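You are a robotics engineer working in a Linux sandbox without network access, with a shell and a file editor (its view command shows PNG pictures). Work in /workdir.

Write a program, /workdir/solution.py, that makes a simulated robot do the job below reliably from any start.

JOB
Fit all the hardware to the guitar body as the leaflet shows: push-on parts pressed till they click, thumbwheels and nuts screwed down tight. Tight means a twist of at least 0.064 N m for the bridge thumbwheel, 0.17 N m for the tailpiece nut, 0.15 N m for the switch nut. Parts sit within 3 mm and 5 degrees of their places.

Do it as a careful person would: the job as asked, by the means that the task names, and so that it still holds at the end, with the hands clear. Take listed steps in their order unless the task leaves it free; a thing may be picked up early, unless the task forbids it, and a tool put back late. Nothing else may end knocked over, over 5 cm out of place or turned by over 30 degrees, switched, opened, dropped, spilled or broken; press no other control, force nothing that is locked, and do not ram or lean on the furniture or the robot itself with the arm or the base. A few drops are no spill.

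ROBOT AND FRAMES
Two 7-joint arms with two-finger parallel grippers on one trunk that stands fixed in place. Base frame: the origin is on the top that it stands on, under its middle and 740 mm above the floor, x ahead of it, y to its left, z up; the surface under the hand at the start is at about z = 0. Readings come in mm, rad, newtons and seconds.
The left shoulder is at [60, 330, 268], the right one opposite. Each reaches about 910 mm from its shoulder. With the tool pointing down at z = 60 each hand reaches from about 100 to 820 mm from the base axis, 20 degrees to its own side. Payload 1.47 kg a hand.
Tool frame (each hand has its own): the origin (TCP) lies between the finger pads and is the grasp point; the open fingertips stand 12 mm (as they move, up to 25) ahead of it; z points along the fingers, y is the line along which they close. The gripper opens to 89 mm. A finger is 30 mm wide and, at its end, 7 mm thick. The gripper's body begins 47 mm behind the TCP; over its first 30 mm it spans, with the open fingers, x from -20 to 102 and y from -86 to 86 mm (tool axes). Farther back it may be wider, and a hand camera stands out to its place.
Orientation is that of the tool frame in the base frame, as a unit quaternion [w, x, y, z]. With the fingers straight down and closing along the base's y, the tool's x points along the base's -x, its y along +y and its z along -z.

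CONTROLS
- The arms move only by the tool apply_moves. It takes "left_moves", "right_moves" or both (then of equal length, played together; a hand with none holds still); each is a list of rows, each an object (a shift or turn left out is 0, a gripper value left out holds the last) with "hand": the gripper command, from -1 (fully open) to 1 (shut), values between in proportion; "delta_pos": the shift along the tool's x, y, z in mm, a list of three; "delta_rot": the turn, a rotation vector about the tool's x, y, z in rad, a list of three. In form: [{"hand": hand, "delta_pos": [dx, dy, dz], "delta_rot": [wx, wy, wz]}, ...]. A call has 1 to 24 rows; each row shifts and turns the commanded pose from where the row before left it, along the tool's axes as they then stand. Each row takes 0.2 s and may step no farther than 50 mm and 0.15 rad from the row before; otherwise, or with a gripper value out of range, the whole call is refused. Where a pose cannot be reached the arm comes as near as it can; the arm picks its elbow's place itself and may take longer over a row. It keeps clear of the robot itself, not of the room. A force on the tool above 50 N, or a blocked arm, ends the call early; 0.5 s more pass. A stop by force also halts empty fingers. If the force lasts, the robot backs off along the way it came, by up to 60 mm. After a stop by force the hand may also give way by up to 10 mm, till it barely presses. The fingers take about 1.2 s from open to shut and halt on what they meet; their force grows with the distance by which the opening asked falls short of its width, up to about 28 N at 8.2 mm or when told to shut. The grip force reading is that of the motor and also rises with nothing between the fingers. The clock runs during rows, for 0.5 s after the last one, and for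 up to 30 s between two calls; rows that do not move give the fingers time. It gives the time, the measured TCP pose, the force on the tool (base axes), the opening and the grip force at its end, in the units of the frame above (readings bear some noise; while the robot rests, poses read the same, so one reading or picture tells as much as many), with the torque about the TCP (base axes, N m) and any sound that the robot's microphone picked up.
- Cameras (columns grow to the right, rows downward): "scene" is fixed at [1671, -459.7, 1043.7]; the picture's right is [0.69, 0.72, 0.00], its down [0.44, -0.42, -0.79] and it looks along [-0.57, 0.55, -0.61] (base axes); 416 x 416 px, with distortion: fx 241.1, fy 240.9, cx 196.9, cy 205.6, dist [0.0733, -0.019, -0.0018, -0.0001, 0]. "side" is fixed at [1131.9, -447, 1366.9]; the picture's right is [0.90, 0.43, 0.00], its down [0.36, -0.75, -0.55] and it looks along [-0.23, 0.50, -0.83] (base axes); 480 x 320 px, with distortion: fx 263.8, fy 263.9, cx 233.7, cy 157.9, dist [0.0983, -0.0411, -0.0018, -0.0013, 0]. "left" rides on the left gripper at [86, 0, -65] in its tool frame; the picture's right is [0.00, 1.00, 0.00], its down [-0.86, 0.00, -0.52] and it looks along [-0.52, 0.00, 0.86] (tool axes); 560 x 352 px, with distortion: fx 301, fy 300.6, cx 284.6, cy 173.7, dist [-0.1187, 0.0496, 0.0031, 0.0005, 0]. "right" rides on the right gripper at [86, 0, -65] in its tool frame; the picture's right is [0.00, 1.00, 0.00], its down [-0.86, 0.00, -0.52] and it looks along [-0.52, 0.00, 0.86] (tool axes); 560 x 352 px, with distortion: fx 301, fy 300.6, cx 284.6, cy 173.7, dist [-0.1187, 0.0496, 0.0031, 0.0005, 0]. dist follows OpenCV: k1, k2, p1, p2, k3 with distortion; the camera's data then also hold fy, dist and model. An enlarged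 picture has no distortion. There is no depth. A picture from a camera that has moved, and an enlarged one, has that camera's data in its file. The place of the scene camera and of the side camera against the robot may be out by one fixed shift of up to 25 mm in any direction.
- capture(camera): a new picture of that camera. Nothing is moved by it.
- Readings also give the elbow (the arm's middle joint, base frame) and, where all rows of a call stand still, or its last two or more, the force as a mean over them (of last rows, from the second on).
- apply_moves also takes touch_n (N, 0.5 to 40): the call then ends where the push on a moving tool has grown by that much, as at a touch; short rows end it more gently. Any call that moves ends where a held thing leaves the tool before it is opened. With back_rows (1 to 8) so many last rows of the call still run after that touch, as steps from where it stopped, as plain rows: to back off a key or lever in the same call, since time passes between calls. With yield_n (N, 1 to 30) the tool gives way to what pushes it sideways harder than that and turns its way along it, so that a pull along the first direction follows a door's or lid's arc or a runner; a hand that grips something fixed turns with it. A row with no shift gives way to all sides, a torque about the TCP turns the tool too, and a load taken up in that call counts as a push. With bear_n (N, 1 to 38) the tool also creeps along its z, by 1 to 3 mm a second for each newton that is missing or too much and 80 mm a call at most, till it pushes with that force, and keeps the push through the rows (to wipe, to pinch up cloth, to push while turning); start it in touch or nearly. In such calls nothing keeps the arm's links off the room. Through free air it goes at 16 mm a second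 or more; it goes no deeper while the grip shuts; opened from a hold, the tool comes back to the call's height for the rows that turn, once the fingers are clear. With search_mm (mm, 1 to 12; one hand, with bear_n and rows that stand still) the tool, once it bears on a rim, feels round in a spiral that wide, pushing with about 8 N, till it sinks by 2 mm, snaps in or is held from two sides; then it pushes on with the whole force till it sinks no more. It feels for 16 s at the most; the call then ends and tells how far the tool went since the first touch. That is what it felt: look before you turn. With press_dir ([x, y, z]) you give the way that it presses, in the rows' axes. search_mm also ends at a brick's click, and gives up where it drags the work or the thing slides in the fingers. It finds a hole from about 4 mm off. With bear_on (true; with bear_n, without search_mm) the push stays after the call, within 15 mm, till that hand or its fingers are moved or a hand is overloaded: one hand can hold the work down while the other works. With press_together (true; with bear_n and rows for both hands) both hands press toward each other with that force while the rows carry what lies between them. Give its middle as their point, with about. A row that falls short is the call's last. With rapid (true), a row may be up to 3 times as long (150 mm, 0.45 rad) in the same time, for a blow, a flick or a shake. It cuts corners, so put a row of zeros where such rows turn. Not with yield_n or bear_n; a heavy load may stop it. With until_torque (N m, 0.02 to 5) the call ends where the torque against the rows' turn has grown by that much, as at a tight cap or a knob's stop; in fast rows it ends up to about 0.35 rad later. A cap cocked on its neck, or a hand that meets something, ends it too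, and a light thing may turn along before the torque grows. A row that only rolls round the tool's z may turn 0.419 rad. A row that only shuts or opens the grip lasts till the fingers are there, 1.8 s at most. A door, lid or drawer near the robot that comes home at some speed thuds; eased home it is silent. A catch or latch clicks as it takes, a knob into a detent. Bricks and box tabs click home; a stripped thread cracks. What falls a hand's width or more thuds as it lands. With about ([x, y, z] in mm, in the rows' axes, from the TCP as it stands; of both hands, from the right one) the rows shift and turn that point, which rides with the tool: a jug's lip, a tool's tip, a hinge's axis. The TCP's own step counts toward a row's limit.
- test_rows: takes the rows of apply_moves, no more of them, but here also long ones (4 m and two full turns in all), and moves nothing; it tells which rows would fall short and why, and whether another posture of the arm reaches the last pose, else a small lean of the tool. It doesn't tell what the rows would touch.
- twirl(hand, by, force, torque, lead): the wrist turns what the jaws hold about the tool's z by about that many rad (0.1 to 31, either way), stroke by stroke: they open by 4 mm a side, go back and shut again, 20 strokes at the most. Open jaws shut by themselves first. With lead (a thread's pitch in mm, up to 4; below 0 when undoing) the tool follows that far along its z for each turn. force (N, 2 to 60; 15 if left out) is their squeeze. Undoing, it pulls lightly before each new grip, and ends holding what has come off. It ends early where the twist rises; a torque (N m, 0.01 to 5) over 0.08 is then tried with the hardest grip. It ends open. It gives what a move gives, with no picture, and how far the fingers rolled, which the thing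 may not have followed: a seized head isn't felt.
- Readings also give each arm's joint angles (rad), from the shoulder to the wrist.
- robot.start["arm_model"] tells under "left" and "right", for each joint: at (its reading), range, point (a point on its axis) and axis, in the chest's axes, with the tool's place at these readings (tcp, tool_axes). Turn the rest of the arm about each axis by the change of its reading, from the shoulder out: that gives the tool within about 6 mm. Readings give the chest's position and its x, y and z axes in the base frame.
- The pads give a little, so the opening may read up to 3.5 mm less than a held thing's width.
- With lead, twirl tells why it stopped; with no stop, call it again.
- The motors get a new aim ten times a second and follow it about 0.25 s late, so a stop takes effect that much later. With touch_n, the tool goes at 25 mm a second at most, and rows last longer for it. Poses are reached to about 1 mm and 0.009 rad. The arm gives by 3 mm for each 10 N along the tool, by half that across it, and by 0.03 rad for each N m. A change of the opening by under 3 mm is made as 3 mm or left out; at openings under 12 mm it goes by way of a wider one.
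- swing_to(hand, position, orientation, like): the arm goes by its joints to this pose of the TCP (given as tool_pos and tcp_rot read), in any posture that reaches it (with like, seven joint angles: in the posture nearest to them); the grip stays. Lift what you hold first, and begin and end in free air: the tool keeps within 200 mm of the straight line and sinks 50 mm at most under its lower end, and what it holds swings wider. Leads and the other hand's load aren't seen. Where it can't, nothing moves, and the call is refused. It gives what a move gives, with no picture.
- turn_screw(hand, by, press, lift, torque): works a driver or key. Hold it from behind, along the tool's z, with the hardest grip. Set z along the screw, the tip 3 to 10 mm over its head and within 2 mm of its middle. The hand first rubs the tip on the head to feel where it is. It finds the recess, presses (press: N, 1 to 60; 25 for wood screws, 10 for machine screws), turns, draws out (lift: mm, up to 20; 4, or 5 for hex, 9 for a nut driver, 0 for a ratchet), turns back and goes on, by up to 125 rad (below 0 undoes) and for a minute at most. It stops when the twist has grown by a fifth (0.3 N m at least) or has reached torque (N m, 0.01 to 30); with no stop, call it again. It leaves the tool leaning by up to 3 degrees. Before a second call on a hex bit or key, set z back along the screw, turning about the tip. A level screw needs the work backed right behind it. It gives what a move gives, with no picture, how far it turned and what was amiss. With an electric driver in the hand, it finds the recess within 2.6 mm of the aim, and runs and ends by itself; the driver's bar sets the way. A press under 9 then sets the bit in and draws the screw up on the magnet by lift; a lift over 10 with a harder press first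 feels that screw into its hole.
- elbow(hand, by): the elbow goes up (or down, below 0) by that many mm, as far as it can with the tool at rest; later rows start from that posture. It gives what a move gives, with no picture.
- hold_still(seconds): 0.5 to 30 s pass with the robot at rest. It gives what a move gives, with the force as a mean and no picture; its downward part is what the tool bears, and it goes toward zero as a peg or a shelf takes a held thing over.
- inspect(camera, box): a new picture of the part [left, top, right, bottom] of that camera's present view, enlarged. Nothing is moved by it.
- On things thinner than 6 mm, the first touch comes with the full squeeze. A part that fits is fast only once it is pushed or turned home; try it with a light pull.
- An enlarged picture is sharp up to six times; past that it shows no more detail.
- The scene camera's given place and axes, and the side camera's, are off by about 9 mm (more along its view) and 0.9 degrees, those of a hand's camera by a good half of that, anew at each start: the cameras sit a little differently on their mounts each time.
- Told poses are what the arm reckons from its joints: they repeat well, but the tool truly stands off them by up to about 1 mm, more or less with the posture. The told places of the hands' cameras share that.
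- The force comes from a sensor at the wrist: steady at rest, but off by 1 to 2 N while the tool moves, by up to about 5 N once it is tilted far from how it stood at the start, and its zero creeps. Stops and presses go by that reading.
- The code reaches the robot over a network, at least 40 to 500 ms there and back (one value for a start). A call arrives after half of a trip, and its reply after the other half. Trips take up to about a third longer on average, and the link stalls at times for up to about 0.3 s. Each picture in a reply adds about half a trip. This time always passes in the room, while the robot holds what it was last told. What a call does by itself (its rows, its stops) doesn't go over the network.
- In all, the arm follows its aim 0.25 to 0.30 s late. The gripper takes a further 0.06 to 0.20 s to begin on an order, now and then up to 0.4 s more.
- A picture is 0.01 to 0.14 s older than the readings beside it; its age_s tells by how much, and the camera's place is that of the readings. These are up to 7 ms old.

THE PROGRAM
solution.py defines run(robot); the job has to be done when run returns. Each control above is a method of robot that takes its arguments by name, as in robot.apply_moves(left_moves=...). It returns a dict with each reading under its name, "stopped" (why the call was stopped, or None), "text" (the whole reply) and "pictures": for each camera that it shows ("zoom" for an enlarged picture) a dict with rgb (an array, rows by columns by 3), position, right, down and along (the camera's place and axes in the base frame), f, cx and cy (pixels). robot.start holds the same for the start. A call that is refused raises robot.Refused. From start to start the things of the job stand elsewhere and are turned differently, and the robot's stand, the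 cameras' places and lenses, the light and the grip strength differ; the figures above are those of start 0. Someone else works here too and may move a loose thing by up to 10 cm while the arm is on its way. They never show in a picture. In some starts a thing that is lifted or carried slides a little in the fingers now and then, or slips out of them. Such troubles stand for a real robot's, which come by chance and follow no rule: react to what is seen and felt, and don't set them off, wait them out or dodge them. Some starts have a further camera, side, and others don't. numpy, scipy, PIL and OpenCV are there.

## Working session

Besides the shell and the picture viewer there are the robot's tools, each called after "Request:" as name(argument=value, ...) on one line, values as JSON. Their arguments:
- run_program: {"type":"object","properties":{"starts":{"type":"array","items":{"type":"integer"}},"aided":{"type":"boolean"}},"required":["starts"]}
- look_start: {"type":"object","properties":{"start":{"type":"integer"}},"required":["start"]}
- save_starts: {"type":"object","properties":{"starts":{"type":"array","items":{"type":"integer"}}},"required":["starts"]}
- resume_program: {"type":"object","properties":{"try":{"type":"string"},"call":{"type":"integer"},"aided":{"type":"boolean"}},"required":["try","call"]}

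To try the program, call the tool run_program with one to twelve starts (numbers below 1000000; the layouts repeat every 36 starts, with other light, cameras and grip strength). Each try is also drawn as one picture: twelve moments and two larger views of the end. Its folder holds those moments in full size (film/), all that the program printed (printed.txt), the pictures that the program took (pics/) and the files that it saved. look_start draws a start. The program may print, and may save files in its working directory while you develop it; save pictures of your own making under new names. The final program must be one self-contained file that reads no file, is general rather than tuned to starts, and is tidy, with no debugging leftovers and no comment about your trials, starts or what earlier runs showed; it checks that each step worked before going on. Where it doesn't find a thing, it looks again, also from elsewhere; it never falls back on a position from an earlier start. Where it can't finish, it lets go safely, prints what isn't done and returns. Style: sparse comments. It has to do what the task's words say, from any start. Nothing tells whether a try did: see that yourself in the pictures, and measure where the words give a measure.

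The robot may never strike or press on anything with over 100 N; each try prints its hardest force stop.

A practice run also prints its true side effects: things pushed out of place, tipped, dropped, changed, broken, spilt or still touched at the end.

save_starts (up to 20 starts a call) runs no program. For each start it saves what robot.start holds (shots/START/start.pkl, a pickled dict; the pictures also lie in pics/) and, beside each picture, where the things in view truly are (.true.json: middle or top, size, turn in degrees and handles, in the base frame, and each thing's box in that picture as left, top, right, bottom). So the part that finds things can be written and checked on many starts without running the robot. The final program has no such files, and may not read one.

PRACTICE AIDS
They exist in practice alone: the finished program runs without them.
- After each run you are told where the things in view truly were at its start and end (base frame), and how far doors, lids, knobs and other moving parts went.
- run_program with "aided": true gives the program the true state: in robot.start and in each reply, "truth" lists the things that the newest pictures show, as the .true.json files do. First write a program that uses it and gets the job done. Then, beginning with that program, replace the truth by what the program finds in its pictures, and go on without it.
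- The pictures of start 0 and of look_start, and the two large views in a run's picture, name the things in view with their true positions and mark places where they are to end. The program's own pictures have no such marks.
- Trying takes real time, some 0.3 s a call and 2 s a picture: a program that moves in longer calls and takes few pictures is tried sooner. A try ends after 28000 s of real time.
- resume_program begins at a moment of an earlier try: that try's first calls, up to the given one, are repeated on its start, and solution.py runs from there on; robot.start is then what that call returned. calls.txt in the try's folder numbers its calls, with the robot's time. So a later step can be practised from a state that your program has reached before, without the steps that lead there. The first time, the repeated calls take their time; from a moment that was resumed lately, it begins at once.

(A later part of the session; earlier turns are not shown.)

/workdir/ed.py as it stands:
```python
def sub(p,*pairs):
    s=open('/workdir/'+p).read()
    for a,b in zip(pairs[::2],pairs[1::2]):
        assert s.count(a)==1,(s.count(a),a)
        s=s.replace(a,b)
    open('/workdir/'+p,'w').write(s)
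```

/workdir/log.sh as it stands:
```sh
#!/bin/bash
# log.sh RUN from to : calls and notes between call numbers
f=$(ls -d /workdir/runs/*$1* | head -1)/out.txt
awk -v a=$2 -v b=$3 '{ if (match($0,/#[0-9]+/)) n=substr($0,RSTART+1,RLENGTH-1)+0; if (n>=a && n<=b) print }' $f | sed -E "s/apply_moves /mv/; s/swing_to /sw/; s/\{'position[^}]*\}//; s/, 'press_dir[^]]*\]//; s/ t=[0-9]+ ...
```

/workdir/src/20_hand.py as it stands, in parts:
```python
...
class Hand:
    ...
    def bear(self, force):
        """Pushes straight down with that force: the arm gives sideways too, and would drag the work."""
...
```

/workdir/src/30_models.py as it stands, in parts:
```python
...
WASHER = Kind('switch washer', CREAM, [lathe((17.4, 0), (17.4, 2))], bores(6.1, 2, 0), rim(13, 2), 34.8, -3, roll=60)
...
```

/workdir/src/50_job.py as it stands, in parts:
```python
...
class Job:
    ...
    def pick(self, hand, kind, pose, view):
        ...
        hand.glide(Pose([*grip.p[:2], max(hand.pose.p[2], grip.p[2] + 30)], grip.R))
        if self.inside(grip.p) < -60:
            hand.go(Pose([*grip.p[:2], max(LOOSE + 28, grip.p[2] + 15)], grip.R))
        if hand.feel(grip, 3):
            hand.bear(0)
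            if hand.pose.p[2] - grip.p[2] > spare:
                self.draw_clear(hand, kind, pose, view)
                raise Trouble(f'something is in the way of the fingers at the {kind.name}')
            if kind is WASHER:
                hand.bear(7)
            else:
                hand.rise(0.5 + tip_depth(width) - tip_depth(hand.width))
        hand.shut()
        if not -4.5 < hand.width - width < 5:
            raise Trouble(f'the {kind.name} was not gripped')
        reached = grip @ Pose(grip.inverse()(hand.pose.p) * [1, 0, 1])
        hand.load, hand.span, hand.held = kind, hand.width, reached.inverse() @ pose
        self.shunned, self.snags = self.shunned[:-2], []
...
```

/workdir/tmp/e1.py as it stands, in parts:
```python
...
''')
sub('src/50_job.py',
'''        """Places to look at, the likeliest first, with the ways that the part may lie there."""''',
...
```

```bash
cd /workdir; ./log.sh 036_start209 144 205 | cut -c1-170
```

```text
#144 identify pickguard 0.86 [] [540.02 -41.56 43.85] tilt 0.0
#144 grip own 0.0 crowd 2.84 clash 2.29 strain 0.17 roll 1.83
 #145 mvl p=[538.4,-42.6,113.8] F=[-0.3,-0.1,0.0] w=59.1 
 #146 mvl p=[553.4,-19.0,112.5] F=[-0.1,-0.1,-0.2] w=59.1 
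 #147 mvl T p=[554.9,-21.2,67.1] F=[-0.3,0.0,0.3] w=59.1 STOP:row 17 touch 
 #148 mvl p=[555.2,-20.9,69.6] F=[-0.3,-0.1,-0.1] w=59.1 
 #149 mvl p=[553.8,-19.8,69.6] F=[-4.3,3.2,1.4] w=50.8 g=25.9 
 #150 mvl p=[555.0,-21.8,116.2] F=[0.0,-0.2,0.0] w=32.0 g=1.5 STOP:row 2 the held thing left the tool 
#150 trouble the left hand was stopped on its way (stopped in row 2 (left hand): the held thing left the tool; the commanded pose is now the measured one)
 #151 mvl p=[554.6,-21.4,165.4] F=[0.1,-0.2,-0.1] w=0.0 g=15.8 
 #152 swl p=[500.5,-11.5,207.4] F=[-0.2,-0.5,-0.1] w=0.0 g=15.4 
#153 above [(0.75,([540.,-40.,46.])),(0.73,([540.,-40.,44.])),(0.26,([523.,-20.,61.]))]
#153 grip own 1.4 crowd 2.87 clash 4.24 strain 0.1 roll -1.45
 #154 mvl p=[500.7,-11.5,207.3] F=[-0.3,-0.4,0.0] w=63.2 
 #155 swl p=[539.1,-39.9,164.8] F=[-0.3,-0.1,-0.1] w=63.2 
 #156 mvl p=[541.2,-40.7,114.7] F=[-0.2,-0.4,0.1] w=63.2 
#157 identify pickguard 0.86 [] [538.7 -39.06 43.85] tilt 0.0
#157 grip own 0.8 crowd 2.49 clash 2.24 strain 0.14 roll 1.67
 #158 mvl p=[540.9,-40.7,114.3] F=[-0.2,-0.2,0.1] w=59.1 
 #159 mvl p=[560.7,-7.6,114.6] F=[-0.1,0.3,-0.5] w=59.1 
 #160 mvl T p=[562.9,-10.0,67.5] F=[-0.7,-0.2,1.0] w=59.1 STOP:row 18 touch 
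 #161 mvl p=[561.2,-9.6,68.2] F=[-0.2,-0.2,0.0] w=59.1 
 #162 mvl p=[561.4,-9.9,68.5] F=[-0.5,-0.4,0.3] w=52.8 g=26.5 
 #163 mvl p=[562.2,-10.5,115.9] F=[-0.3,-0.3,-0.1] w=22.4 g=1.2 STOP:row 2 the held thing left the tool 
#163 trouble the left hand was stopped on its way (stopped in row 2 (left hand): the held thing left the tool; the commanded pose is now the measured one)
 #164 mvl p=[561.4,-9.8,164.0] F=[-0.1,-0.1,-0.2] w=0.0 g=19.0 
 #165 swl p=[498.9,-8.8,208.0] F=[-0.2,-0.5,0.2] w=0.0 g=18.8 
#166 above [(0.66,([541.,-39.,46.])),(0.65,([541.,-40.,45.])),(0.28,([549.,-16.,53.]))]
#166 grip own 1.0 crowd 2.76 clash 3.9 strain 0.1 roll -1.44
 #167 mvl p=[499.1,-8.8,207.8] F=[-0.2,-0.4,0.3] w=63.2 
 #168 swl p=[541.3,-39.5,165.1] F=[-0.2,-0.2,0.1] w=63.2 
 #169 mvl p=[540.4,-39.4,113.9] F=[-0.1,0.2,0.3] w=63.2 
#170 identify pickguard 0.87 [] [540.15 -38.56 43.85] tilt 0.0
#170 grip own 0.4 crowd 3.29 clash 2.47 strain 0.14 roll 1.68
 #171 mvl p=[540.1,-39.6,114.4] F=[-0.2,-0.3,0.0] w=59.1 
 #172 mvl p=[560.1,-13.0,114.9] F=[-0.1,-0.1,0.2] w=59.1 
 #173 mvl T p=[560.0,-14.9,67.4] F=[0.0,-0.2,0.4] w=59.5 STOP:row 18 touch 
 #174 mvl p=[559.7,-14.7,68.3] F=[-0.3,-0.2,-0.7] w=59.1 
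 #175 mvl p=[559.4,-15.0,68.9] F=[-0.3,0.0,0.0] w=51.6 g=27.5 
 #176 mvl p=[559.3,-14.0,114.8] F=[-0.2,-0.2,-0.4] w=51.6 g=27.3 
 #177 mvl p=[615.1,104.3,115.1] F=[-0.2,-0.5,-0.3] w=51.6 g=27.6 
#179 held [0.45 2.35 1.58] -0.0 0.92 [0.67 2.31 1.49] -0.0 0.92
#179 guitar [530.65 27.26 0.07] 88.25 support 0.87
 #180 mvl p=[615.3,105.8,94.8] F=[-0.2,-0.3,0.0] w=51.6 g=27.4 
 #181 mvl p=[618.5,106.1,88.0] F=[-0.2,0.0,-0.2] w=51.6 g=27.1 
 #182 mvl T p=[618.5,105.8,83.7] F=[-0.6,-0.1,0.2] w=51.6 g=27.4 STOP:row 6 touch 
#182 probe [ 4. -0.17] off [0.5 3.68] proud 3.0
 #183 mvl p=[614.5,105.2,87.6] F=[-0.1,-0.1,-0.4] w=51.6 g=27.0 
 #184 mvl T p=[614.6,105.2,78.5] F=[-0.8,-0.2,1.8] w=51.2 g=26.6 
#184 probe [0. 0.] off [-0.28 -0.19] proud -1.8
 #185 mvl p=[614.5,105.3,78.5] F=[0.0,0.1,0.4] w=51.2 g=26.5 
 #186 mvl p=[614.4,105.3,78.5] F=[-0.2,0.1,-0.3] w=58.0 
 #187 mvl p=[614.3,106.0,113.5] F=[-0.3,-0.2,-0.7] w=58.0 
 #188 mvl p=[610.7,76.7,114.1] F=[-0.2,-0.3,-0.2] w=58.0 
 #189 mvl p=[610.9,76.4,114.3] F=[-0.1,-0.4,-0.3] w=0.0 g=17.1 
 #190 mvl p=[609.7,77.3,81.9] F=[-0.4,-0.1,-0.5] w=0.0 g=16.8 
 #191 mvl T p=[610.4,76.7,79.6] F=[-0.5,-0.2,0.5] w=0.0 g=22.1 STOP:row 5 touch 
 #192 mvl p=[610.4,76.6,79.4] F=[-2.1,0.2,10.8] w=0.0 g=21.9 
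 #193 mvl p=[610.2,76.6,79.4] F=[-0.6,0.0,11.5] w=0.0 g=21.8 
 #194 mvl p=[610.2,76.6,79.3] F=[-2.4,0.8,20.8] w=0.0 g=21.7 
 #195 mvl p=[610.0,76.6,79.2] F=[-1.1,0.6,22.9] w=0.0 g=21.9 
 #196 mvl p=[609.1,77.2,78.5] F=[0.1,-0.7,0.0] w=0.0 g=16.8 STOP:row 4 the force on the tool passed its limit at 50 N (the readings are from after the stop) ['heard: snap
 #197 mvl p=[608.8,77.3,78.2] F=[-6.8,2.8,28.5] w=0.0 g=22.2 
 #198 mvl p=[608.3,77.1,78.3] F=[-4.6,1.1,31.9] w=0.0 g=22.5 
 #199 mvl p=[608.2,77.1,78.3] F=[-2.2,0.5,32.1] w=0.0 g=22.3 
#199 pressed 33 heard True proud 0.5
 #200 mvl p=[608.6,77.1,78.5] F=[2.4,-1.2,5.8] w=0.0 g=17.0 
 #201 mvl p=[607.9,77.5,78.6] F=[-0.3,-1.2,1.7] w=0.0 g=17.2 
 #202 mvl p=[607.8,77.9,78.6] F=[-0.4,-0.3,0.8] w=0.0 g=16.9 
 #203 mvl p=[608.5,77.7,113.8] F=[-0.2,-0.2,-0.1] w=0.0 g=16.7 
 #204 mvl p=[608.4,77.5,114.4] F=[-0.4,-0.3,-0.3] w=59.5 
#205 guitar [528.4 26.51 -0.54] 88.16 support 0.85
#205 check proud [-0.19 -0.02 -0.07] support 0.83 colour 1.0
#205 RESULT pickguard ok 3 111 94
```

```bash
cd /workdir; python3 - <<'E'
from ed import sub
sub('src/50_job.py', """            if kind is WASHER:
                hand.bear(7)""", """            if kind.hold < 0:
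                hand.bear(7)""")
E
./mk.sh 'LATE=0' dev/drop.py; cp -r src tmp/src037
```

```text
(no output)
```

Request:
run_program(starts=[210,211,212,213,214,215,216,217,218,219,220,243])

```text
start 210: the program ran to its end; ended at 3329 s after 1606 calls; force stops 2, the hardest at 99 N; side effects: none; picture: runs/037_start210/film.png
truly, at the start (base frame, mm): guitar body middle [523.0, -86.0, 35.0], turned 90.0 degrees; saddle bridge middle [403.0, 193.0, 16.0], turned -43.0 degrees; tailpiece middle [438.0, 327.0, 15.0], turned 90.0 degrees; switch washer middle [520.0, 205.0, 19.0], turned 90.0 degrees; black pickup middle [618.0, -351.0, 22.0], turned -12.0 degrees; pickup ring middle [523.0, -362.0, 12.0], turned 87.0 degrees; cream pickup middle [624.0, -455.0, 22.0], turned 82.0 degrees; pickup ring middle [504.0, -494.0, 12.0], turned -88.0 degrees; bridge thumbwheel middle [520.0, 265.0, 12.0], turned 90.0 degrees; tailpiece nut middle [464.0, 205.0, 16.0], turned 90.0 degrees; bridge thumbwheel middle [520.0, 323.0, 12.0], turned 90.0 degrees; tailpiece nut middle [464.0, 261.0, 16.0], turned 90.0 degrees; volume knob middle [622.0, 225.0, 17.0], turned -28.0 degrees; volume knob middle [476.0, 404.0, 9.0], turned 89.0 degrees; tone knob middle [420.0, 427.0, 9.0], turned 44.0 degrees; tone knob middle [608.0, 275.0, 17.0], turned -18.0 degrees
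truly, at the end (base frame, mm): guitar body middle [521.0, -86.0, 35.0], turned 90.0 degrees; saddle bridge middle [519.0, -162.0, 59.0], turned -90.0 degrees; tailpiece middle [519.0, -210.0, 49.0], turned -90.0 degrees; switch washer middle [431.0, 42.0, 43.0], turned 83.0 degrees; black pickup middle [520.0, -18.0, 40.0], turned -90.0 degrees; pickup ring middle [519.0, -112.0, 46.0], turned -88.0 degrees; cream pickup middle [520.0, -112.0, 41.0], turned 91.0 degrees; pickup ring middle [514.0, -252.0, 46.0], turned -92.0 degrees; bridge thumbwheel middle [557.0, -162.0, 47.0], turned 5.0 degrees; tailpiece nut middle [479.0, -210.0, 63.0], turned -159.0 degrees; bridge thumbwheel middle [483.0, -162.0, 47.0], turned 143.0 degrees; tailpiece nut middle [561.0, -210.0, 63.0], turned -20.0 degrees; volume knob middle [607.0, -186.0, 55.0], turned -70.0 degrees; volume knob middle [642.0, -158.0, 55.0], turned 48.0 degrees; tone knob middle [640.0, -218.0, 55.0], turned 175.0 degrees; tone knob middle [601.0, -244.0, 55.0], turned -63.0 degrees
['pickup ring FAIL #792', 'pickguard FAIL #922', 'switch tip LOST #1238'] ['the pickup ring may not be fully home']
All the hardware is fitted.

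start 211: the program ran to its end; ended at 3619 s after 1603 calls; force stops 0; side effects: none; picture: runs/037_start211/film.png
truly, at the start (base frame, mm): guitar body middle [509.0, -22.0, 35.0], turned 89.0 degrees; saddle bridge middle [373.0, 306.0, 15.0], turned 93.0 degrees; tailpiece middle [438.0, 377.0, 15.0], turned 90.0 degrees; switch washer middle [520.0, 255.0, 19.0], turned 90.0 degrees; black pickup middle [613.0, -319.0, 22.0], turned 96.0 degrees; pickup ring middle [512.0, -319.0, 12.0], turned 87.0 degrees; cream pickup middle [613.0, -411.0, 22.0], turned 82.0 degrees; pickup ring middle [479.0, -421.0, 12.0], turned -80.0 degrees; bridge thumbwheel middle [520.0, 315.0, 12.0], turned 90.0 degrees; tailpiece nut middle [464.0, 255.0, 16.0], turned 90.0 degrees; bridge thumbwheel middle [520.0, 373.0, 12.0], turned 90.0 degrees; tailpiece nut middle [474.0, 338.0, 16.0], turned 97.0 degrees; volume knob middle [632.0, 452.0, 9.0], turned -13.0 degrees; volume knob middle [385.0, 462.0, 9.0], turned 151.0 degrees; tone knob middle [493.0, 475.0, 9.0], turned -92.0 degrees; tone knob middle [572.0, 365.0, 17.0], turned -117.0 degrees
truly, at the end (base frame, mm): guitar body middle [509.0, -22.0, 35.0], turned 89.0 degrees; saddle bridge middle [507.0, -98.0, 56.0], turned 89.0 degrees; tailpiece middle [506.0, -146.0, 49.0], turned 89.0 degrees; switch washer middle [420.0, 108.0, 43.0], turned -144.0 degrees; black pickup middle [615.0, -319.0, 22.0], turned 96.0 degrees; pickup ring middle [492.0, -241.0, 25.0], turned 87.0 degrees; cream pickup middle [576.0, -260.0, 20.0], turned -56.0 degrees; pickup ring middle [508.0, -48.0, 46.0], turned -91.0 degrees; bridge thumbwheel middle [542.0, 207.0, 4.0], turned -15.0 degrees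; tailpiece nut middle [547.0, -146.0, 63.0], turned -4.0 degrees; bridge thumbwheel middle [470.0, -97.0, 47.0], turned -44.0 degrees; tailpiece nut middle [465.0, -145.0, 63.0], turned 82.0 degrees; volume knob middle [629.0, -96.0, 55.0], turned -47.0 degrees; tone knob middle [627.0, -156.0, 55.0], turned 128.0 degrees; tone knob middle [587.0, -181.0, 55.0], turned 150.0 degrees; pickguard middle [593.0, 39.0, 52.0], turned 89.0 degrees
['thumbwheel LOST #106', 'cream pickup LOST #576', 'black pickup LOST #721', 'pickup ring LOST #892', 'switch nut LOST #1062', 'switch tip LOST #1159'] []
All the hardware is fitted.

start 212: the program ran to its end; ended at 2967 s after 1370 calls; force stops 0; side effects: none; picture: runs/037_start212/film.png
truly, at the start (base frame, mm): guitar body middle [525.0, 21.0, 35.0], turned 85.0 degrees; saddle bridge middle [402.0, 363.0, 16.0], turned 61.0 degrees; tailpiece middle [438.0, 427.0, 15.0], turned 90.0 degrees; switch washer middle [520.0, 305.0, 19.0], turned 90.0 degrees; black pickup middle [613.0, -269.0, 22.0], turned 96.0 degrees; pickup ring middle [512.0, -269.0, 12.0], turned 87.0 degrees; cream pickup middle [613.0, -361.0, 22.0], turned 82.0 degrees; pickup ring middle [512.0, -361.0, 12.0], turned 92.0 degrees; bridge thumbwheel middle [529.0, 357.0, 12.0], turned 148.0 degrees; tailpiece nut middle [464.0, 305.0, 16.0], turned 90.0 degrees; bridge thumbwheel middle [520.0, 423.0, 12.0], turned 90.0 degrees; tailpiece nut middle [481.0, 386.0, 16.0], turned -176.0 degrees; volume knob middle [597.0, 459.0, 17.0], turned 39.0 degrees; volume knob middle [443.0, 508.0, 9.0], turned 113.0 degrees; tone knob middle [630.0, 365.0, 17.0], turned 90.0 degrees; tone knob middle [533.0, 522.0, 9.0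], turned 122.0 degrees
truly, at the end (base frame, mm): guitar body middle [525.0, 21.0, 35.0], turned 85.0 degrees; saddle bridge middle [516.0, -55.0, 59.0], turned 85.0 degrees; tailpiece middle [512.0, -102.0, 49.0], turned 85.0 degrees; switch washer middle [445.0, 158.0, 43.0], turned -105.0 degrees; black pickup middle [530.0, 89.0, 40.0], turned 84.0 degrees; pickup ring middle [518.0, 47.0, 52.0], turned 84.0 degrees; cream pickup middle [521.0, -4.0, 40.0], turned 85.0 degrees; pickup ring middle [521.0, -4.0, 46.0], turned 85.0 degrees; bridge thumbwheel middle [480.0, -51.0, 47.0], turned -105.0 degrees; tailpiece nut middle [553.0, -106.0, 63.0], turned 32.0 degrees; bridge thumbwheel middle [554.0, -57.0, 47.0], turned 32.0 degrees; tailpiece nut middle [472.0, -98.0, 63.0], turned 150.0 degrees; volume knob middle [639.0, -61.0, 55.0], turned 167.0 degrees; volume knob middle [601.0, -86.0, 55.0], turned 98.0 degrees; tone knob middle [632.0, -121.0, 55.0], turned 28.0 degrees; tone knob middle [591.0, -143.0, 55.0], turned 128.0 degrees
['pickup ring FAIL #590', 'switch nut LOST #914', 'switch tip LOST #1007'] []
All the hardware is fitted.

start 213: the program ran to its end; ended at 4907 s after 2074 calls; force stops 0; side effects: none; picture: runs/037_start213/film.png
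truly, at the start (base frame, mm): guitar body middle [525.0, -65.0, 35.0], turned 89.0 degrees; saddle bridge middle [367.0, 197.0, 14.0], turned -123.0 degrees; tailpiece middle [438.0, 327.0, 15.0], turned 90.0 degrees; switch washer middle [520.0, 205.0, 19.0], turned 90.0 degrees; black pickup middle [660.0, -355.0, 22.0], turned 4.0 degrees; pickup ring middle [515.0, -366.0, 12.0], turned 87.0 degrees; cream pickup middle [616.0, -457.0, 22.0], turned 82.0 degrees; pickup ring middle [501.0, -496.0, 12.0], turned 8.0 degrees; bridge thumbwheel middle [484.0, 215.0, 12.0], turned -1.0 degrees; tailpiece nut middle [441.0, 222.0, 16.0], turned -2.0 degrees; bridge thumbwheel middle [520.0, 323.0, 12.0], turned 90.0 degrees; tailpiece nut middle [464.0, 261.0, 16.0], turned 90.0 degrees; volume knob middle [547.0, 414.0, 9.0], turned -161.0 degrees; volume knob middle [618.0, 339.0, 17.0], turned -162.0 degrees; tone knob middle [425.0, 418.0, 9.0], turned 129.0 degrees; tone knob middle [637.0, 239.0, 17.0], turned 107.0 degrees
truly, at the end (base frame, mm): guitar body middle [524.0, -64.0, 35.0], turned 89.0 degrees; saddle bridge middle [303.0, 115.0, 7.0], turned 4.0 degrees; tailpiece middle [520.0, -187.0, 49.0], turned -91.0 degrees; switch washer middle [435.0, 67.0, 43.0], turned 103.0 degrees; black pickup middle [524.0, 5.0, 40.0], turned 89.0 degrees; pickup ring middle [523.0, -48.0, 53.0], turned 77.0 degrees; cream pickup middle [522.0, -89.0, 40.0], turned 89.0 degrees; pickup ring middle [522.0, -89.0, 46.0], turned 89.0 degrees; bridge thumbwheel middle [558.0, -140.0, 47.0], turned -2.0 degrees; tailpiece nut middle [479.0, -186.0, 63.0], turned -36.0 degrees; bridge thumbwheel middle [484.0, -138.0, 47.0], turned 58.0 degrees; volume knob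 middle [643.0, -138.0, 55.0], turned 18.0 degrees; volume knob middle [310.0, -81.0, 11.0], turned 91.0 degrees; tone knob middle [417.0, -112.0, 51.0], turned -92.0 degrees; tone knob middle [390.0, 109.0, 11.0], turned 54.0 degrees; switch nut middle [436.0, 67.0, 48.0], turned 180.0 degrees
['bridge LOST #460', 'pickup ring FAIL #817', 'switch tip LOST #1146', 'black knob FAIL #1202', 'black knob LOST #1572', 'orange knob FAIL #1665'] []
All the hardware is fitted.

start 214: the program ran to its end; ended at 4757 s after 2577 calls; force stops 65, the hardest at 59 N; side effects: none; picture: runs/037_start214/film.png
truly, at the start (base frame, mm): guitar body middle [529.0, 44.0, 35.0], turned 90.0 degrees; saddle bridge middle [392.0, 327.0, 16.0], turned -71.0 degrees; tailpiece middle [438.0, 427.0, 15.0], turned 90.0 degrees; switch washer middle [520.0, 305.0, 19.0], turned 90.0 degrees; black pickup middle [618.0, -233.0, 22.0], turned -77.0 degrees; pickup ring middle [512.0, -269.0, 12.0], turned 87.0 degrees; cream pickup middle [613.0, -361.0, 22.0], turned 82.0 degrees; pickup ring middle [488.0, -387.0, 12.0], turned -136.0 degrees; bridge thumbwheel middle [518.0, 339.0, 12.0], turned 178.0 degrees; tailpiece nut middle [464.0, 305.0, 16.0], turned 90.0 degrees; bridge thumbwheel middle [520.0, 423.0, 12.0], turned 90.0 degrees; tailpiece nut middle [464.0, 361.0, 16.0], turned 90.0 degrees; volume knob middle [630.0, 305.0, 17.0], turned 90.0 degrees; volume knob middle [420.0, 483.0, 9.0], turned -14.0 degrees; tone knob middle [589.0, 507.0, 9.0], turned -117.0 degrees; tone knob middle [465.0, 523.0, 9.0], turned -20.0 degrees
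truly, at the end (base frame, mm): guitar body middle [529.0, 45.0, 35.0], turned 90.0 degrees; saddle bridge middle [528.0, -31.0, 59.0], turned -90.0 degrees; tailpiece middle [529.0, -78.0, 49.0], turned 90.0 degrees; switch washer middle [438.0, 174.0, 43.0], turned -126.0 degrees; black pickup middle [600.0, -16.0, 56.0], turned 21.0 degrees; pickup ring middle [502.0, -193.0, 4.0], turned 90.0 degrees; cream pickup middle [528.0, 20.0, 40.0], turned 90.0 degrees; pickup ring middle [483.0, -253.0, 12.0], turned -94.0 degrees; bridge thumbwheel middle [491.0, -31.0, 47.0], turned 68.0 degrees; tailpiece nut middle [487.0, -79.0, 63.0], turned 156.0 degrees; tailpiece nut middle [569.0, -78.0, 63.0], turned 45.0 degrees; volume knob middle [630.0, 305.0, 17.0], turned 90.0 degrees; volume knob middle [579.0, -54.0, 53.0], turned -60.0 degrees; tone knob middle [649.0, -86.0, 55.0], turned 110.0 degrees; tone knob middle [611.0, -112.0, 55.0], turned -164.0 degrees; pickguard middle [441.0, -195.0, 9.0], turned 150.0 degrees
['black pickup LOST #490', 'pickup ring FAIL #601', 'pickup ring FAIL #733', 'pickguard LOST #877', 'switch nut LOST #1029', 'switch tip LOST #1133', 'orange knob FAIL #1352', 'orange knob LOST #2476'] []
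All the hardware is fitted.

start 215: the program ran to its end; ended at 4776 s after 1728 calls; force stops 3, the hardest at 166 N; side effects: none; picture: runs/037_start215/film.png
truly, at the start (base frame, mm): guitar body middle [533.0, 20.0, 35.0], turned 92.0 degrees; saddle bridge middle [412.0, 298.0, 16.0], turned -174.0 degrees; tailpiece middle [438.0, 427.0, 15.0], turned 90.0 degrees; switch washer middle [520.0, 305.0, 19.0], turned 90.0 degrees; black pickup middle [615.0, -270.0, 22.0], turned 98.0 degrees; pickup ring middle [514.0, -273.0, 12.0], turned 89.0 degrees; cream pickup middle [618.0, -362.0, 22.0], turned 84.0 degrees; pickup ring middle [517.0, -365.0, 12.0], turned 94.0 degrees; bridge thumbwheel middle [506.0, 347.0, 12.0], turned -119.0 degrees; tailpiece nut middle [464.0, 305.0, 16.0], turned 90.0 degrees; bridge thumbwheel middle [520.0, 423.0, 12.0], turned 90.0 degrees; tailpiece nut middle [464.0, 361.0, 16.0], turned 90.0 degrees; volume knob middle [630.0, 305.0, 17.0], turned 90.0 degrees; volume knob middle [618.0, 435.0, 17.0], turned -19.0 degrees; tone knob middle [600.0, 359.0, 17.0], turned -25.0 degrees; tone knob middle [575.0, 305.0, 17.0], turned 90.0 degrees
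truly, at the end (base frame, mm): guitar body middle [528.0, 18.0, 35.0], turned 90.0 degrees; saddle bridge middle [527.0, -58.0, 59.0], turned -89.0 degrees; tailpiece middle [527.0, -106.0, 49.0], turned 90.0 degrees; switch washer middle [436.0, 146.0, 43.0], turned 74.0 degrees; black pickup middle [610.0, -281.0, 22.0], turned -101.0 degrees; pickup ring middle [513.0, -220.0, 19.0], turned -93.0 degrees; cream pickup middle [539.0, -164.0, 61.0], turned -89.0 degrees; pickup ring middle [514.0, -217.0, 10.0], turned 85.0 degrees; bridge thumbwheel middle [490.0, -58.0, 47.0], turned -144.0 degrees; volume knob middle [614.0, -81.0, 55.0], turned -165.0 degrees; tone knob middle [609.0, -139.0, 55.0], turned -61.0 degrees; tone knob middle [648.0, -113.0, 55.0], turned 26.0 degrees; switch nut middle [436.0, 146.0, 48.0], turned -156.0 degrees; pickguard middle [610.0, 81.0, 52.0], turned 90.0 degrees; fittings board middle [520.0, 366.0, 12.0], turned 90.0 degrees; pickup board middle [523.0, -319.0, 9.0], turned 92.0 degrees
['cream pickup LOST #620', 'black pickup LOST #840', 'pickup ring FAIL #943', 'pickup ring FAIL #1085', 'switch tip LOST #1431', 'orange knob LOST #1678'] []
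All the hardware is fitted.

start 216: the program ran to its end; ended at 4031 s after 1877 calls; force stops 0; side effects: none; picture: runs/037_start216/film.png
truly, at the start (base frame, mm): guitar body middle [539.0, -35.0, 35.0], turned 93.0 degrees; saddle bridge middle [337.0, 300.0, 7.0], turned -180.0 degrees; tailpiece middle [438.0, 377.0, 15.0], turned 90.0 degrees; switch washer middle [520.0, 255.0, 19.0], turned 90.0 degrees; black pickup middle [659.0, -312.0, 22.0], turned -19.0 degrees; pickup ring middle [512.0, -319.0, 12.0], turned 87.0 degrees; cream pickup middle [613.0, -411.0, 22.0], turned 82.0 degrees; pickup ring middle [498.0, -441.0, 12.0], turned -167.0 degrees; bridge thumbwheel middle [520.0, 315.0, 12.0], turned 90.0 degrees; tailpiece nut middle [420.0, 266.0, 16.0], turned 131.0 degrees; bridge thumbwheel middle [534.0, 379.0, 12.0], turned 34.0 degrees; tailpiece nut middle [463.0, 264.0, 16.0], turned -105.0 degrees; volume knob middle [583.0, 264.0, 17.0], turned -42.0 degrees; volume knob middle [398.0, 461.0, 9.0], turned 62.0 degrees; tone knob middle [616.0, 346.0, 17.0], turned -65.0 degrees; tone knob middle [609.0, 473.0, 9.0], turned -96.0 degrees
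truly, at the end (base frame, mm): guitar body middle [538.0, -35.0, 35.0], turned 92.0 degrees; saddle bridge middle [540.0, -110.0, 59.0], turned -88.0 degrees; tailpiece middle [541.0, -159.0, 49.0], turned -87.0 degrees; switch washer middle [441.0, 90.0, 43.0], turned 176.0 degrees; black pickup middle [534.0, 33.0, 40.0], turned -87.0 degrees; pickup ring middle [513.0, -321.0, 12.0], turned 86.0 degrees; cream pickup middle [541.0, -70.0, 55.0], turned 64.0 degrees; pickup ring middle [505.0, -268.0, 12.0], turned -94.0 degrees; bridge thumbwheel middle [577.0, -109.0, 47.0], turned 68.0 degrees; bridge thumbwheel middle [503.0, -112.0, 47.0], turned -9.0 degrees; tailpiece nut middle [583.0, -157.0, 63.0], turned 13.0 degrees; volume knob middle [628.0, -131.0, 55.0], turned -161.0 degrees; volume knob middle [662.0, -101.0, 55.0], turned -12.0 degrees; tone knob middle [625.0, -189.0, 55.0], turned -66.0 degrees; tone knob middle [663.0, -161.0, 55.0], turned 121.0 degrees; pickguard middle [618.0, 31.0, 52.0], turned 92.0 degrees
['cream pickup LOST #670', 'pickup ring FAIL #957', 'pickup ring FAIL #1130', 'switch nut LOST #1451', 'switch tip LOST #1531'] []
All the hardware is fitted.

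start 217: the program ran to its end; ended at 3802 s after 1766 calls; force stops 1, the hardest at 50 N; side effects: none; picture: runs/037_start217/film.png
truly, at the start (base frame, mm): guitar body middle [504.0, 33.0, 35.0], turned 93.0 degrees; saddle bridge middle [352.0, 361.0, 8.0], turned -173.0 degrees; tailpiece middle [438.0, 427.0, 15.0], turned 90.0 degrees; switch washer middle [520.0, 305.0, 19.0], turned 90.0 degrees; black pickup middle [613.0, -269.0, 22.0], turned 96.0 degrees; pickup ring middle [516.0, -228.0, 12.0], turned 93.0 degrees; cream pickup middle [613.0, -361.0, 22.0], turned 82.0 degrees; pickup ring middle [493.0, -421.0, 11.0], turned -161.0 degrees; bridge thumbwheel middle [539.0, 378.0, 12.0], turned -135.0 degrees; tailpiece nut middle [464.0, 305.0, 16.0], turned 90.0 degrees; bridge thumbwheel middle [520.0, 423.0, 12.0], turned 90.0 degrees; tailpiece nut middle [465.0, 345.0, 16.0], turned 73.0 degrees; volume knob middle [635.0, 315.0, 17.0], turned -39.0 degrees; volume knob middle [628.0, 496.0, 9.0], turned -100.0 degrees; tone knob middle [597.0, 370.0, 17.0], turned 107.0 degrees; tone knob middle [557.0, 504.0, 9.0], turned 113.0 degrees
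truly, at the end (base frame, mm): guitar body middle [504.0, 31.0, 35.0], turned 93.0 degrees; saddle bridge middle [507.0, -45.0, 56.0], turned 93.0 degrees; tailpiece middle [509.0, -93.0, 49.0], turned -87.0 degrees; black pickup middle [566.0, -5.0, 63.0], turned 96.0 degrees; pickup ring middle [501.0, 32.0, 53.0], turned 98.0 degrees; cream pickup middle [504.0, 6.0, 40.0], turned 93.0 degrees; pickup ring middle [501.0, 108.0, 46.0], turned 147.0 degrees; bridge thumbwheel middle [469.0, -46.0, 47.0], turned -114.0 degrees; tailpiece nut middle [468.0, -94.0, 63.0], turned 31.0 degrees; tailpiece nut middle [550.0, -90.0, 63.0], turned 61.0 degrees; volume knob middle [595.0, -64.0, 55.0], turned -91.0 degrees; volume knob middle [628.0, -34.0, 55.0], turned 33.0 degrees; tone knob middle [592.0, -122.0, 55.0], turned 103.0 degrees; pickguard middle [583.0, 97.0, 52.0], turned 93.0 degrees; fittings board middle [520.0, 365.0, 12.0], turned 90.0 degrees; pickup board middle [524.0, -316.0, 9.0], turned 90.0 degrees
['thumbwheel LOST #117', 'black pickup FAIL #731', 'pickup ring FAIL #951', 'switch tip LOST #1368', 'black knob LOST #1501'] []
All the hardware is fitted.

start 218: the program ran to its end; ended at 3055 s after 1448 calls; force stops 1, the hardest at 50 N; side effects: none; picture: runs/037_start218/film.png
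truly, at the start (base frame, mm): guitar body middle [508.0, 23.0, 35.0], turned 88.0 degrees; saddle bridge middle [383.0, 300.0, 16.0], turned 49.0 degrees; tailpiece middle [438.0, 427.0, 15.0], turned 90.0 degrees; switch washer middle [520.0, 305.0, 19.0], turned 90.0 degrees; black pickup middle [619.0, -248.0, 22.0], turned 164.0 degrees; pickup ring middle [512.0, -269.0, 12.0], turned 87.0 degrees; cream pickup middle [613.0, -361.0, 22.0], turned 82.0 degrees; pickup ring middle [500.0, -425.0, 10.0], turned -141.0 degrees; bridge thumbwheel middle [520.0, 365.0, 12.0], turned 90.0 degrees; tailpiece nut middle [464.0, 305.0, 16.0], turned 90.0 degrees; bridge thumbwheel middle [520.0, 423.0, 12.0], turned 90.0 degrees; tailpiece nut middle [441.0, 365.0, 16.0], turned -172.0 degrees; volume knob middle [630.0, 305.0, 17.0], turned 90.0 degrees; volume knob middle [634.0, 489.0, 9.0], turned 4.0 degrees; tone knob middle [491.0, 508.0, 9.0], turned 136.0 degrees; tone knob middle [617.0, 380.0, 17.0], turned -62.0 degrees
truly, at the end (base frame, mm): guitar body middle [507.0, 24.0, 35.0], turned 88.0 degrees; saddle bridge middle [504.0, -52.0, 59.0], turned 88.0 degrees; tailpiece middle [502.0, -99.0, 49.0], turned 88.0 degrees; switch washer middle [422.0, 155.0, 43.0], turned 177.0 degrees; black pickup middle [509.0, 92.0, 40.0], turned 88.0 degrees; pickup ring middle [505.0, -2.0, 46.0], turned -92.0 degrees; cream pickup middle [505.0, -3.0, 40.0], turned 88.0 degrees; pickup ring middle [510.0, 37.0, 52.0], turned -92.0 degrees; bridge thumbwheel middle [466.0, -50.0, 47.0], turned 118.0 degrees; tailpiece nut middle [542.0, -101.0, 63.0], turned 23.0 degrees; volume knob middle [625.0, -53.0, 55.0], turned 129.0 degrees; tone knob middle [622.0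, -113.0, 55.0], turned -51.0 degrees; tone knob middle [582.0, -137.0, 55.0], turned -110.0 degrees; switch nut middle [422.0, 156.0, 48.0], turned 151.0 degrees; switch tip middle [422.0, 156.0, 70.0], turned 141.0 degrees; pickguard middle [593.0, 82.0, 52.0], turned 87.0 degrees
['pickup ring FAIL #634'] []
All the hardware is fitted.

start 219: the program ran to its end; ended at 3588 s after 1516 calls; force stops 0; side effects: none; picture: runs/037_start219/film.png
truly, at the start (base frame, mm): guitar body middle [517.0, 28.0, 35.0], turned 94.0 degrees; saddle bridge middle [354.0, 343.0, 12.0], turned 116.0 degrees; tailpiece middle [438.0, 427.0, 15.0], turned 90.0 degrees; switch washer middle [520.0, 305.0, 19.0], turned 90.0 degrees; black pickup middle [658.0, -258.0, 22.0], turned -157.0 degrees; pickup ring middle [517.0, -270.0, 12.0], turned 87.0 degrees; cream pickup middle [619.0, -362.0, 22.0], turned 82.0 degrees; pickup ring middle [517.0, -412.0, 12.0], turned -140.0 degrees; bridge thumbwheel middle [531.0, 358.0, 12.0], turned 144.0 degrees; tailpiece nut middle [464.0, 305.0, 16.0], turned 90.0 degrees; bridge thumbwheel middle [526.0, 407.0, 12.0], turned 97.0 degrees; tailpiece nut middle [464.0, 361.0, 16.0], turned 90.0 degrees; volume knob middle [590.0, 517.0, 9.0], turned 180.0 degrees; volume knob middle [638.0, 406.0, 17.0], turned -5.0 degrees; tone knob middle [571.0, 309.0, 17.0], turned 73.0 degrees; tone knob middle [634.0, 301.0, 17.0], turned -6.0 degrees
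truly, at the end (base frame, mm): guitar body middle [517.0, 28.0, 35.0], turned 94.0 degrees; saddle bridge middle [521.0, -48.0, 59.0], turned 94.0 degrees; tailpiece middle [525.0, -95.0, 49.0], turned 94.0 degrees; switch washer middle [418.0, 150.0, 43.0], turned 66.0 degrees; black pickup middle [719.0, -262.0, 14.0], turned -145.0 degrees; pickup ring middle [518.0, 2.0, 46.0], turned 94.0 degrees; cream pickup middle [597.0, -210.0, 20.0], turned -164.0 degrees; pickup ring middle [514.0, -63.0, 68.0], turned -105.0 degrees; bridge thumbwheel middle [484.0, -50.0, 47.0], turned 93.0 degrees; tailpiece nut middle [483.0, -98.0, 63.0], turned 82.0 degrees; tailpiece nut middle [565.0, -93.0, 63.0], turned 23.0 degrees; volume knob middle [609.0, -66.0, 55.0], turned -41.0 degrees; volume knob middle [642.0, -35.0, 55.0], turned -35.0 degrees; tone knob middle [608.0, -124.0, 55.0], turned -73.0 degrees; tone knob middle [645.0, -95.0, 55.0], turned 12.0 degrees; pickguard middle [595.0, 95.0, 52.0], turned 94.0 degrees
['cream pickup LOST #413', 'black pickup LOST #582', 'pickup ring LOST #764', 'switch nut LOST #1018', 'switch tip LOST #1126'] []
All the hardware is fitted.

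start 220: the program ran to its end; ended at 1493 s after 714 calls; force stops 0; side effects: kit pickup0 is still touched; picture: runs/037_start220/film.png
truly, at the start (base frame, mm): guitar body middle [519.0, 33.0, 35.0], turned 94.0 degrees; saddle bridge middle [370.0, 327.0, 14.0], turned -135.0 degrees; tailpiece middle [438.0, 427.0, 15.0], turned 90.0 degrees; switch washer middle [520.0, 305.0, 19.0], turned 90.0 degrees; black pickup middle [620.0, -262.0, 22.0], turned 114.0 degrees; pickup ring middle [512.0, -269.0, 12.0], turned 87.0 degrees; cream pickup middle [613.0, -361.0, 22.0], turned 82.0 degrees; pickup ring middle [512.0, -406.0, 12.0], turned 168.0 degrees; bridge thumbwheel middle [520.0, 365.0, 12.0], turned 90.0 degrees; tailpiece nut middle [464.0, 305.0, 16.0], turned 90.0 degrees; bridge thumbwheel middle [520.0, 423.0, 12.0], turned 90.0 degrees; tailpiece nut middle [464.0, 361.0, 16.0], turned 90.0 degrees; volume knob middle [417.0, 514.0, 9.0], turned 86.0 degrees; volume knob middle [617.0, 446.0, 17.0], turned 125.0 degrees; tone knob middle [635.0, 391.0, 17.0], turned 45.0 degrees; tone knob middle [473.0, 502.0, 9.0], turned 133.0 degrees
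truly, at the end (base frame, mm): guitar body middle [519.0, 34.0, 35.0], turned 94.0 degrees; saddle bridge middle [332.0, 321.0, 7.0], turned 11.0 degrees; tailpiece middle [528.0, -89.0, 49.0], turned 94.0 degrees; switch washer middle [489.0, 133.0, 78.0], turned 64.0 degrees; black pickup middle [487.0, 8.0, 322.0], turned 130.0 degrees; pickup ring middle [507.0, -276.0, 12.0], turned 82.0 degrees; cream pickup middle [581.0, -215.0, 21.0], turned 25.0 degrees; pickup ring middle [512.0, -406.0, 12.0], turned 168.0 degrees; bridge thumbwheel middle [429.0, 94.0, 72.0], turned 105.0 degrees; tailpiece nut middle [486.0, -93.0, 63.0], turned 48.0 degrees; bridge thumbwheel middle [487.0, -45.0, 47.0], turned 59.0 degrees; tailpiece nut middle [438.0, 153.0, 86.0], turned 51.0 degrees; volume knob middle [417.0, 514.0, 9.0], turned 86.0 degrees; volume knob middle [681.0, 174.0, 11.0], turned -81.0 degrees; tone knob middle [604.0, 99.0, 84.0], turned 23.0 degrees; tone knob middle [473.0, 502.0, 9.0], turned 133.0 degrees
Stopping: the guitar body is not to be seen.
Traceback (most recent call last):
  File "solution.py", line 1656, in work
    s.fit_part(seat); res = 'ok'; break
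    ~~~~~~~~~~^^^^^^
  File "solution.py", line 1481, in fit_part
    place = self.insert(hand, seat)
  File "solution.py", line 1371, in insert
    self.find_guitar(hand)
    ~~~~~~~~~~~~~~~~^^^^^^
  File "solution.py", line 1070, in find_guitar
    raise Lost('the guitar body is not to be seen')
<run_path>.Lost: the guitar body is not to be seen

During handling of the above exception, another exception occurred:

Traceback (most recent call last):
  File "solution.py", line 1556, in run
    job.work(LEAFLET)
    ~~~~~~~~^^^^^^^^^
  File "solution.py", line 1660, in work
    note('lost', t); res = 'LOST'; s.recover(); break
                                   ~~~~~~~~~^^
  File "solution.py", line 1525, in recover
    self.set_down(hand)
    ~~~~~~~~~~~~~^^^^^^
  File "solution.py", line 1313, in set_down
    self.find_guitar(hand)
    ~~~~~~~~~~~~~~~~^^^^^^
  File "solution.py", line 1070, in find_guitar
    raise Lost('the guitar body is not to be seen')
<run_path>.Lost: the guitar body is not to be seen

During handling of the above exception, another exception occurred:

Traceback (most recent call last):
  File "solution.py", line 1616, in run
    try: _run(spy)
         ~~~~^^^^^
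  File "solution.py", line 1559, in run
    job.recover()
    ~~~~~~~~~~~^^
  File "solution.py", line 1525, in recover
    self.set_down(hand)
    ~~~~~~~~~~~~~^^^^^^
  File "solution.py", line 1313, in set_down
    self.find_guitar(hand)
    ~~~~~~~~~~~~~~~~^^^^^^
  File "solution.py", line 1070, in find_guitar
    raise Lost('the guitar body is not to be seen')
<run_path>.Lost: the guitar body is not to be seen

start 243: the program ran to its end; ended at 2859 s after 1331 calls; force stops 0; side effects: none; picture: runs/037_start243/film.png
truly, at the start (base frame, mm): guitar body middle [530.0, -66.0, 35.0], turned 93.0 degrees; saddle bridge middle [400.0, 254.0, 16.0], turned 47.0 degrees; tailpiece middle [438.0, 327.0, 15.0], turned 90.0 degrees; switch washer middle [520.0, 205.0, 19.0], turned 90.0 degrees; black pickup middle [647.0, -359.0, 22.0], turned 15.0 degrees; pickup ring middle [542.0, -356.0, 12.0], turned 3.0 degrees; cream pickup middle [620.0, -465.0, 22.0], turned 80.0 degrees; pickup ring middle [489.0, -512.0, 11.0], turned -79.0 degrees; bridge thumbwheel middle [520.0, 265.0, 12.0], turned 90.0 degrees; tailpiece nut middle [464.0, 205.0, 16.0], turned 90.0 degrees; bridge thumbwheel middle [538.0, 216.0, 12.0], turned -119.0 degrees; tailpiece nut middle [476.0, 274.0, 16.0], turned 169.0 degrees; volume knob middle [636.0, 283.0, 17.0], turned -104.0 degrees; volume knob middle [523.0, 404.0, 9.0], turned -175.0 degrees; tone knob middle [414.0, 412.0, 9.0], turned -128.0 degrees; tone knob middle [577.0, 416.0, 9.0], turned 40.0 degrees
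truly, at the end (base frame, mm): guitar body middle [526.0, -68.0, 35.0], turned 95.0 degrees; saddle bridge middle [531.0, -144.0, 59.0], turned -86.0 degrees; tailpiece middle [535.0, -192.0, 49.0], turned -86.0 degrees; switch washer middle [426.0, 52.0, 43.0], turned -140.0 degrees; black pickup middle [520.0, -1.0, 40.0], turned 94.0 degrees; pickup ring middle [528.0, -94.0, 46.0], turned 94.0 degrees; cream pickup middle [528.0, -94.0, 40.0], turned 95.0 degrees; pickup ring middle [520.0, 0.0, 46.0], turned -86.0 degrees; bridge thumbwheel middle [495.0, -147.0, 47.0], turned 86.0 degrees; tailpiece nut middle [495.0, -195.0, 63.0], turned 74.0 degrees; bridge thumbwheel middle [568.0, -141.0, 47.0], turned -122.0 degrees; tailpiece nut middle [576.0, -188.0, 63.0], turned 137.0 degrees; volume knob middle [653.0, -130.0, 55.0], turned -134.0 degrees; volume knob middle [620.0, -161.0, 55.0], turned 52.0 degrees; tone knob middle [620.0, -219.0, 55.0], turned 152.0 degrees; tone knob middle [657.0, -190.0, 55.0], turned -120.0 degrees
[] []
All the hardware is fitted.
```

```bash
cd /workdir; for s in 210 211 212 213 214 215 216 217 218 219 220 243; do echo "-- $s"; grep STOP runs/037_start$s/out.txt | grep -v "touch\|twist\|left the tool" | cut -c1-230 | head -4; done; cat runs/037_start*/out.txt | grep RESULT | awk '{k=$3; if ($4!="ok" && $4!="FAIL" && $4!="LOST") {k=$3" "$4; r=$5} else r=$4; c[k" "r]++} END {for (x in c) print x, c[x]}' | sort
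```

```text
-- 210
  #785 t=1712 apply_moves r  p=[518.7, -111.9, 74.7] F=[-2.6, 2.5, 4.7] Mz=-0.08 w=38.3 g=0.7 e=527/0.2 STOP:row 4 the force on the tool passed its limit at 50 N (the readings are from after the stop) ['stops so far: 1, the hardes
  #786 t=1716 apply_moves r  p=[518.9, -112.3, 74.3] F=[-0.5, 0.9, 0.7] Mz=0.02 w=41.6 g=1.9 e=527/0.2 STOP:row 10 the force on the tool passed its limit at 99 N (the readings are from after the stop) ['heard: pop', 'stops so far:
-- 211
-- 212
-- 213
-- 214
  #1432 t=3091 apply_moves r  p=[617.5, -53.8, 95.2] F=[-0.7, 0.2, 3.2] Mz=0.01 w=22.4 g=28.6 e=477/-0.1 STOP:row 4 the arm was blocked (hand on something outside) ['stops so far: 1']
  #1434 t=3096 apply_moves r  p=[617.4, -54.2, 95.2] F=[-0.5, 0.5, 3.5] Mz=-0.01 w=22.4 g=27.9 e=484/-0.0 STOP:row 4 the arm was blocked (hand on something outside) ['stops so far: 2']
  #1441 t=3109 apply_moves r  p=[616.5, -55.4, 94.9] F=[-0.7, 0.0, 3.8] Mz=-0.01 w=22.4 g=27.7 e=496/-0.0 STOP:row 2 the arm was blocked (hand on something outside) ['stops so far: 3']
  #1449 t=3122 apply_moves r  p=[614.4, -57.2, 94.4] F=[-1.0, 0.0, 3.6] Mz=-0.02 w=22.4 g=28.1 e=504/0.1 STOP:row 3 the arm was blocked (hand on something outside) ['stops so far: 4']
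-- 215
  #1539 t=4300 apply_moves r  p=[611.0, -139.5, 104.8] F=[-1.2, 1.2, 2.4] Mz=-0.01 w=0.0 g=22.3 e=503/-0.1 STOP:row 4 the force on the tool passed its limit at 52 N (the readings are from after the stop) ['stops so far: 1, the har
  #1540 t=4304 apply_moves r  p=[606.2, -141.7, 88.4] F=[-2.1, 0.4, 2.1] Mz=-0.01 w=0.0 g=22.3 e=502/-0.1 STOP:row 13 the force on the tool passed its limit at 166 N (the readings are from after the stop) ['heard: snap', 'stops so
  #1542 t=4309 apply_moves r  p=[604.4, -142.5, 88.6] F=[-2.8, 0.2, 3.7] Mz=-0.01 w=0.0 g=22.6 e=507/-0.1 STOP:row 2 the force on the tool passed its limit at 51 N (the readings are from after the stop) ['stops so far: 3, the hard
-- 216
-- 217
  #1074 t=2194 apply_moves l  p=[495.4, 53.9, 83.3] F=[1.1, 0.4, 0.9] Mz=0.02 w=0.0 g=20.8 e=526/0.2 STOP:row 2 the force on the tool passed its limit at 50 N (the readings are from after the stop) ['stops so far: 1, the hardest a
-- 218
  #627 t=1487 apply_moves r  p=[504.7, -3.1, 75.0] F=[-0.4, 1.3, 2.3] Mz=-0.03 w=38.4 g=0.1 e=509/0.1 STOP:row 2 the force on the tool passed its limit at 50 N (the readings are from after the stop) ['heard: pop', 'stops so far: 1
-- 219
-- 220
-- 243
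black knob FAIL 1
black knob LOST 2
black knob ok 19
black pickup FAIL 1
black pickup LOST 4
black pickup ok 6
bridge LOST 2
bridge ok 10
cream pickup LOST 5
cream pickup ok 7
orange knob FAIL 2
orange knob LOST 2
orange knob ok 18
pickguard FAIL 1
pickguard LOST 1
pickguard ok 9
pickup ring FAIL 11
pickup ring LOST 2
pickup ring ok 9
switch nut LOST 5
switch nut ok 6
switch tip LOST 9
switch tip ok 2
switch washer ok 11
tailpiece nut LOST 1
tailpiece nut ok 23
tailpiece ok 12
thumbwheel LOST 3
thumbwheel ok 21
```

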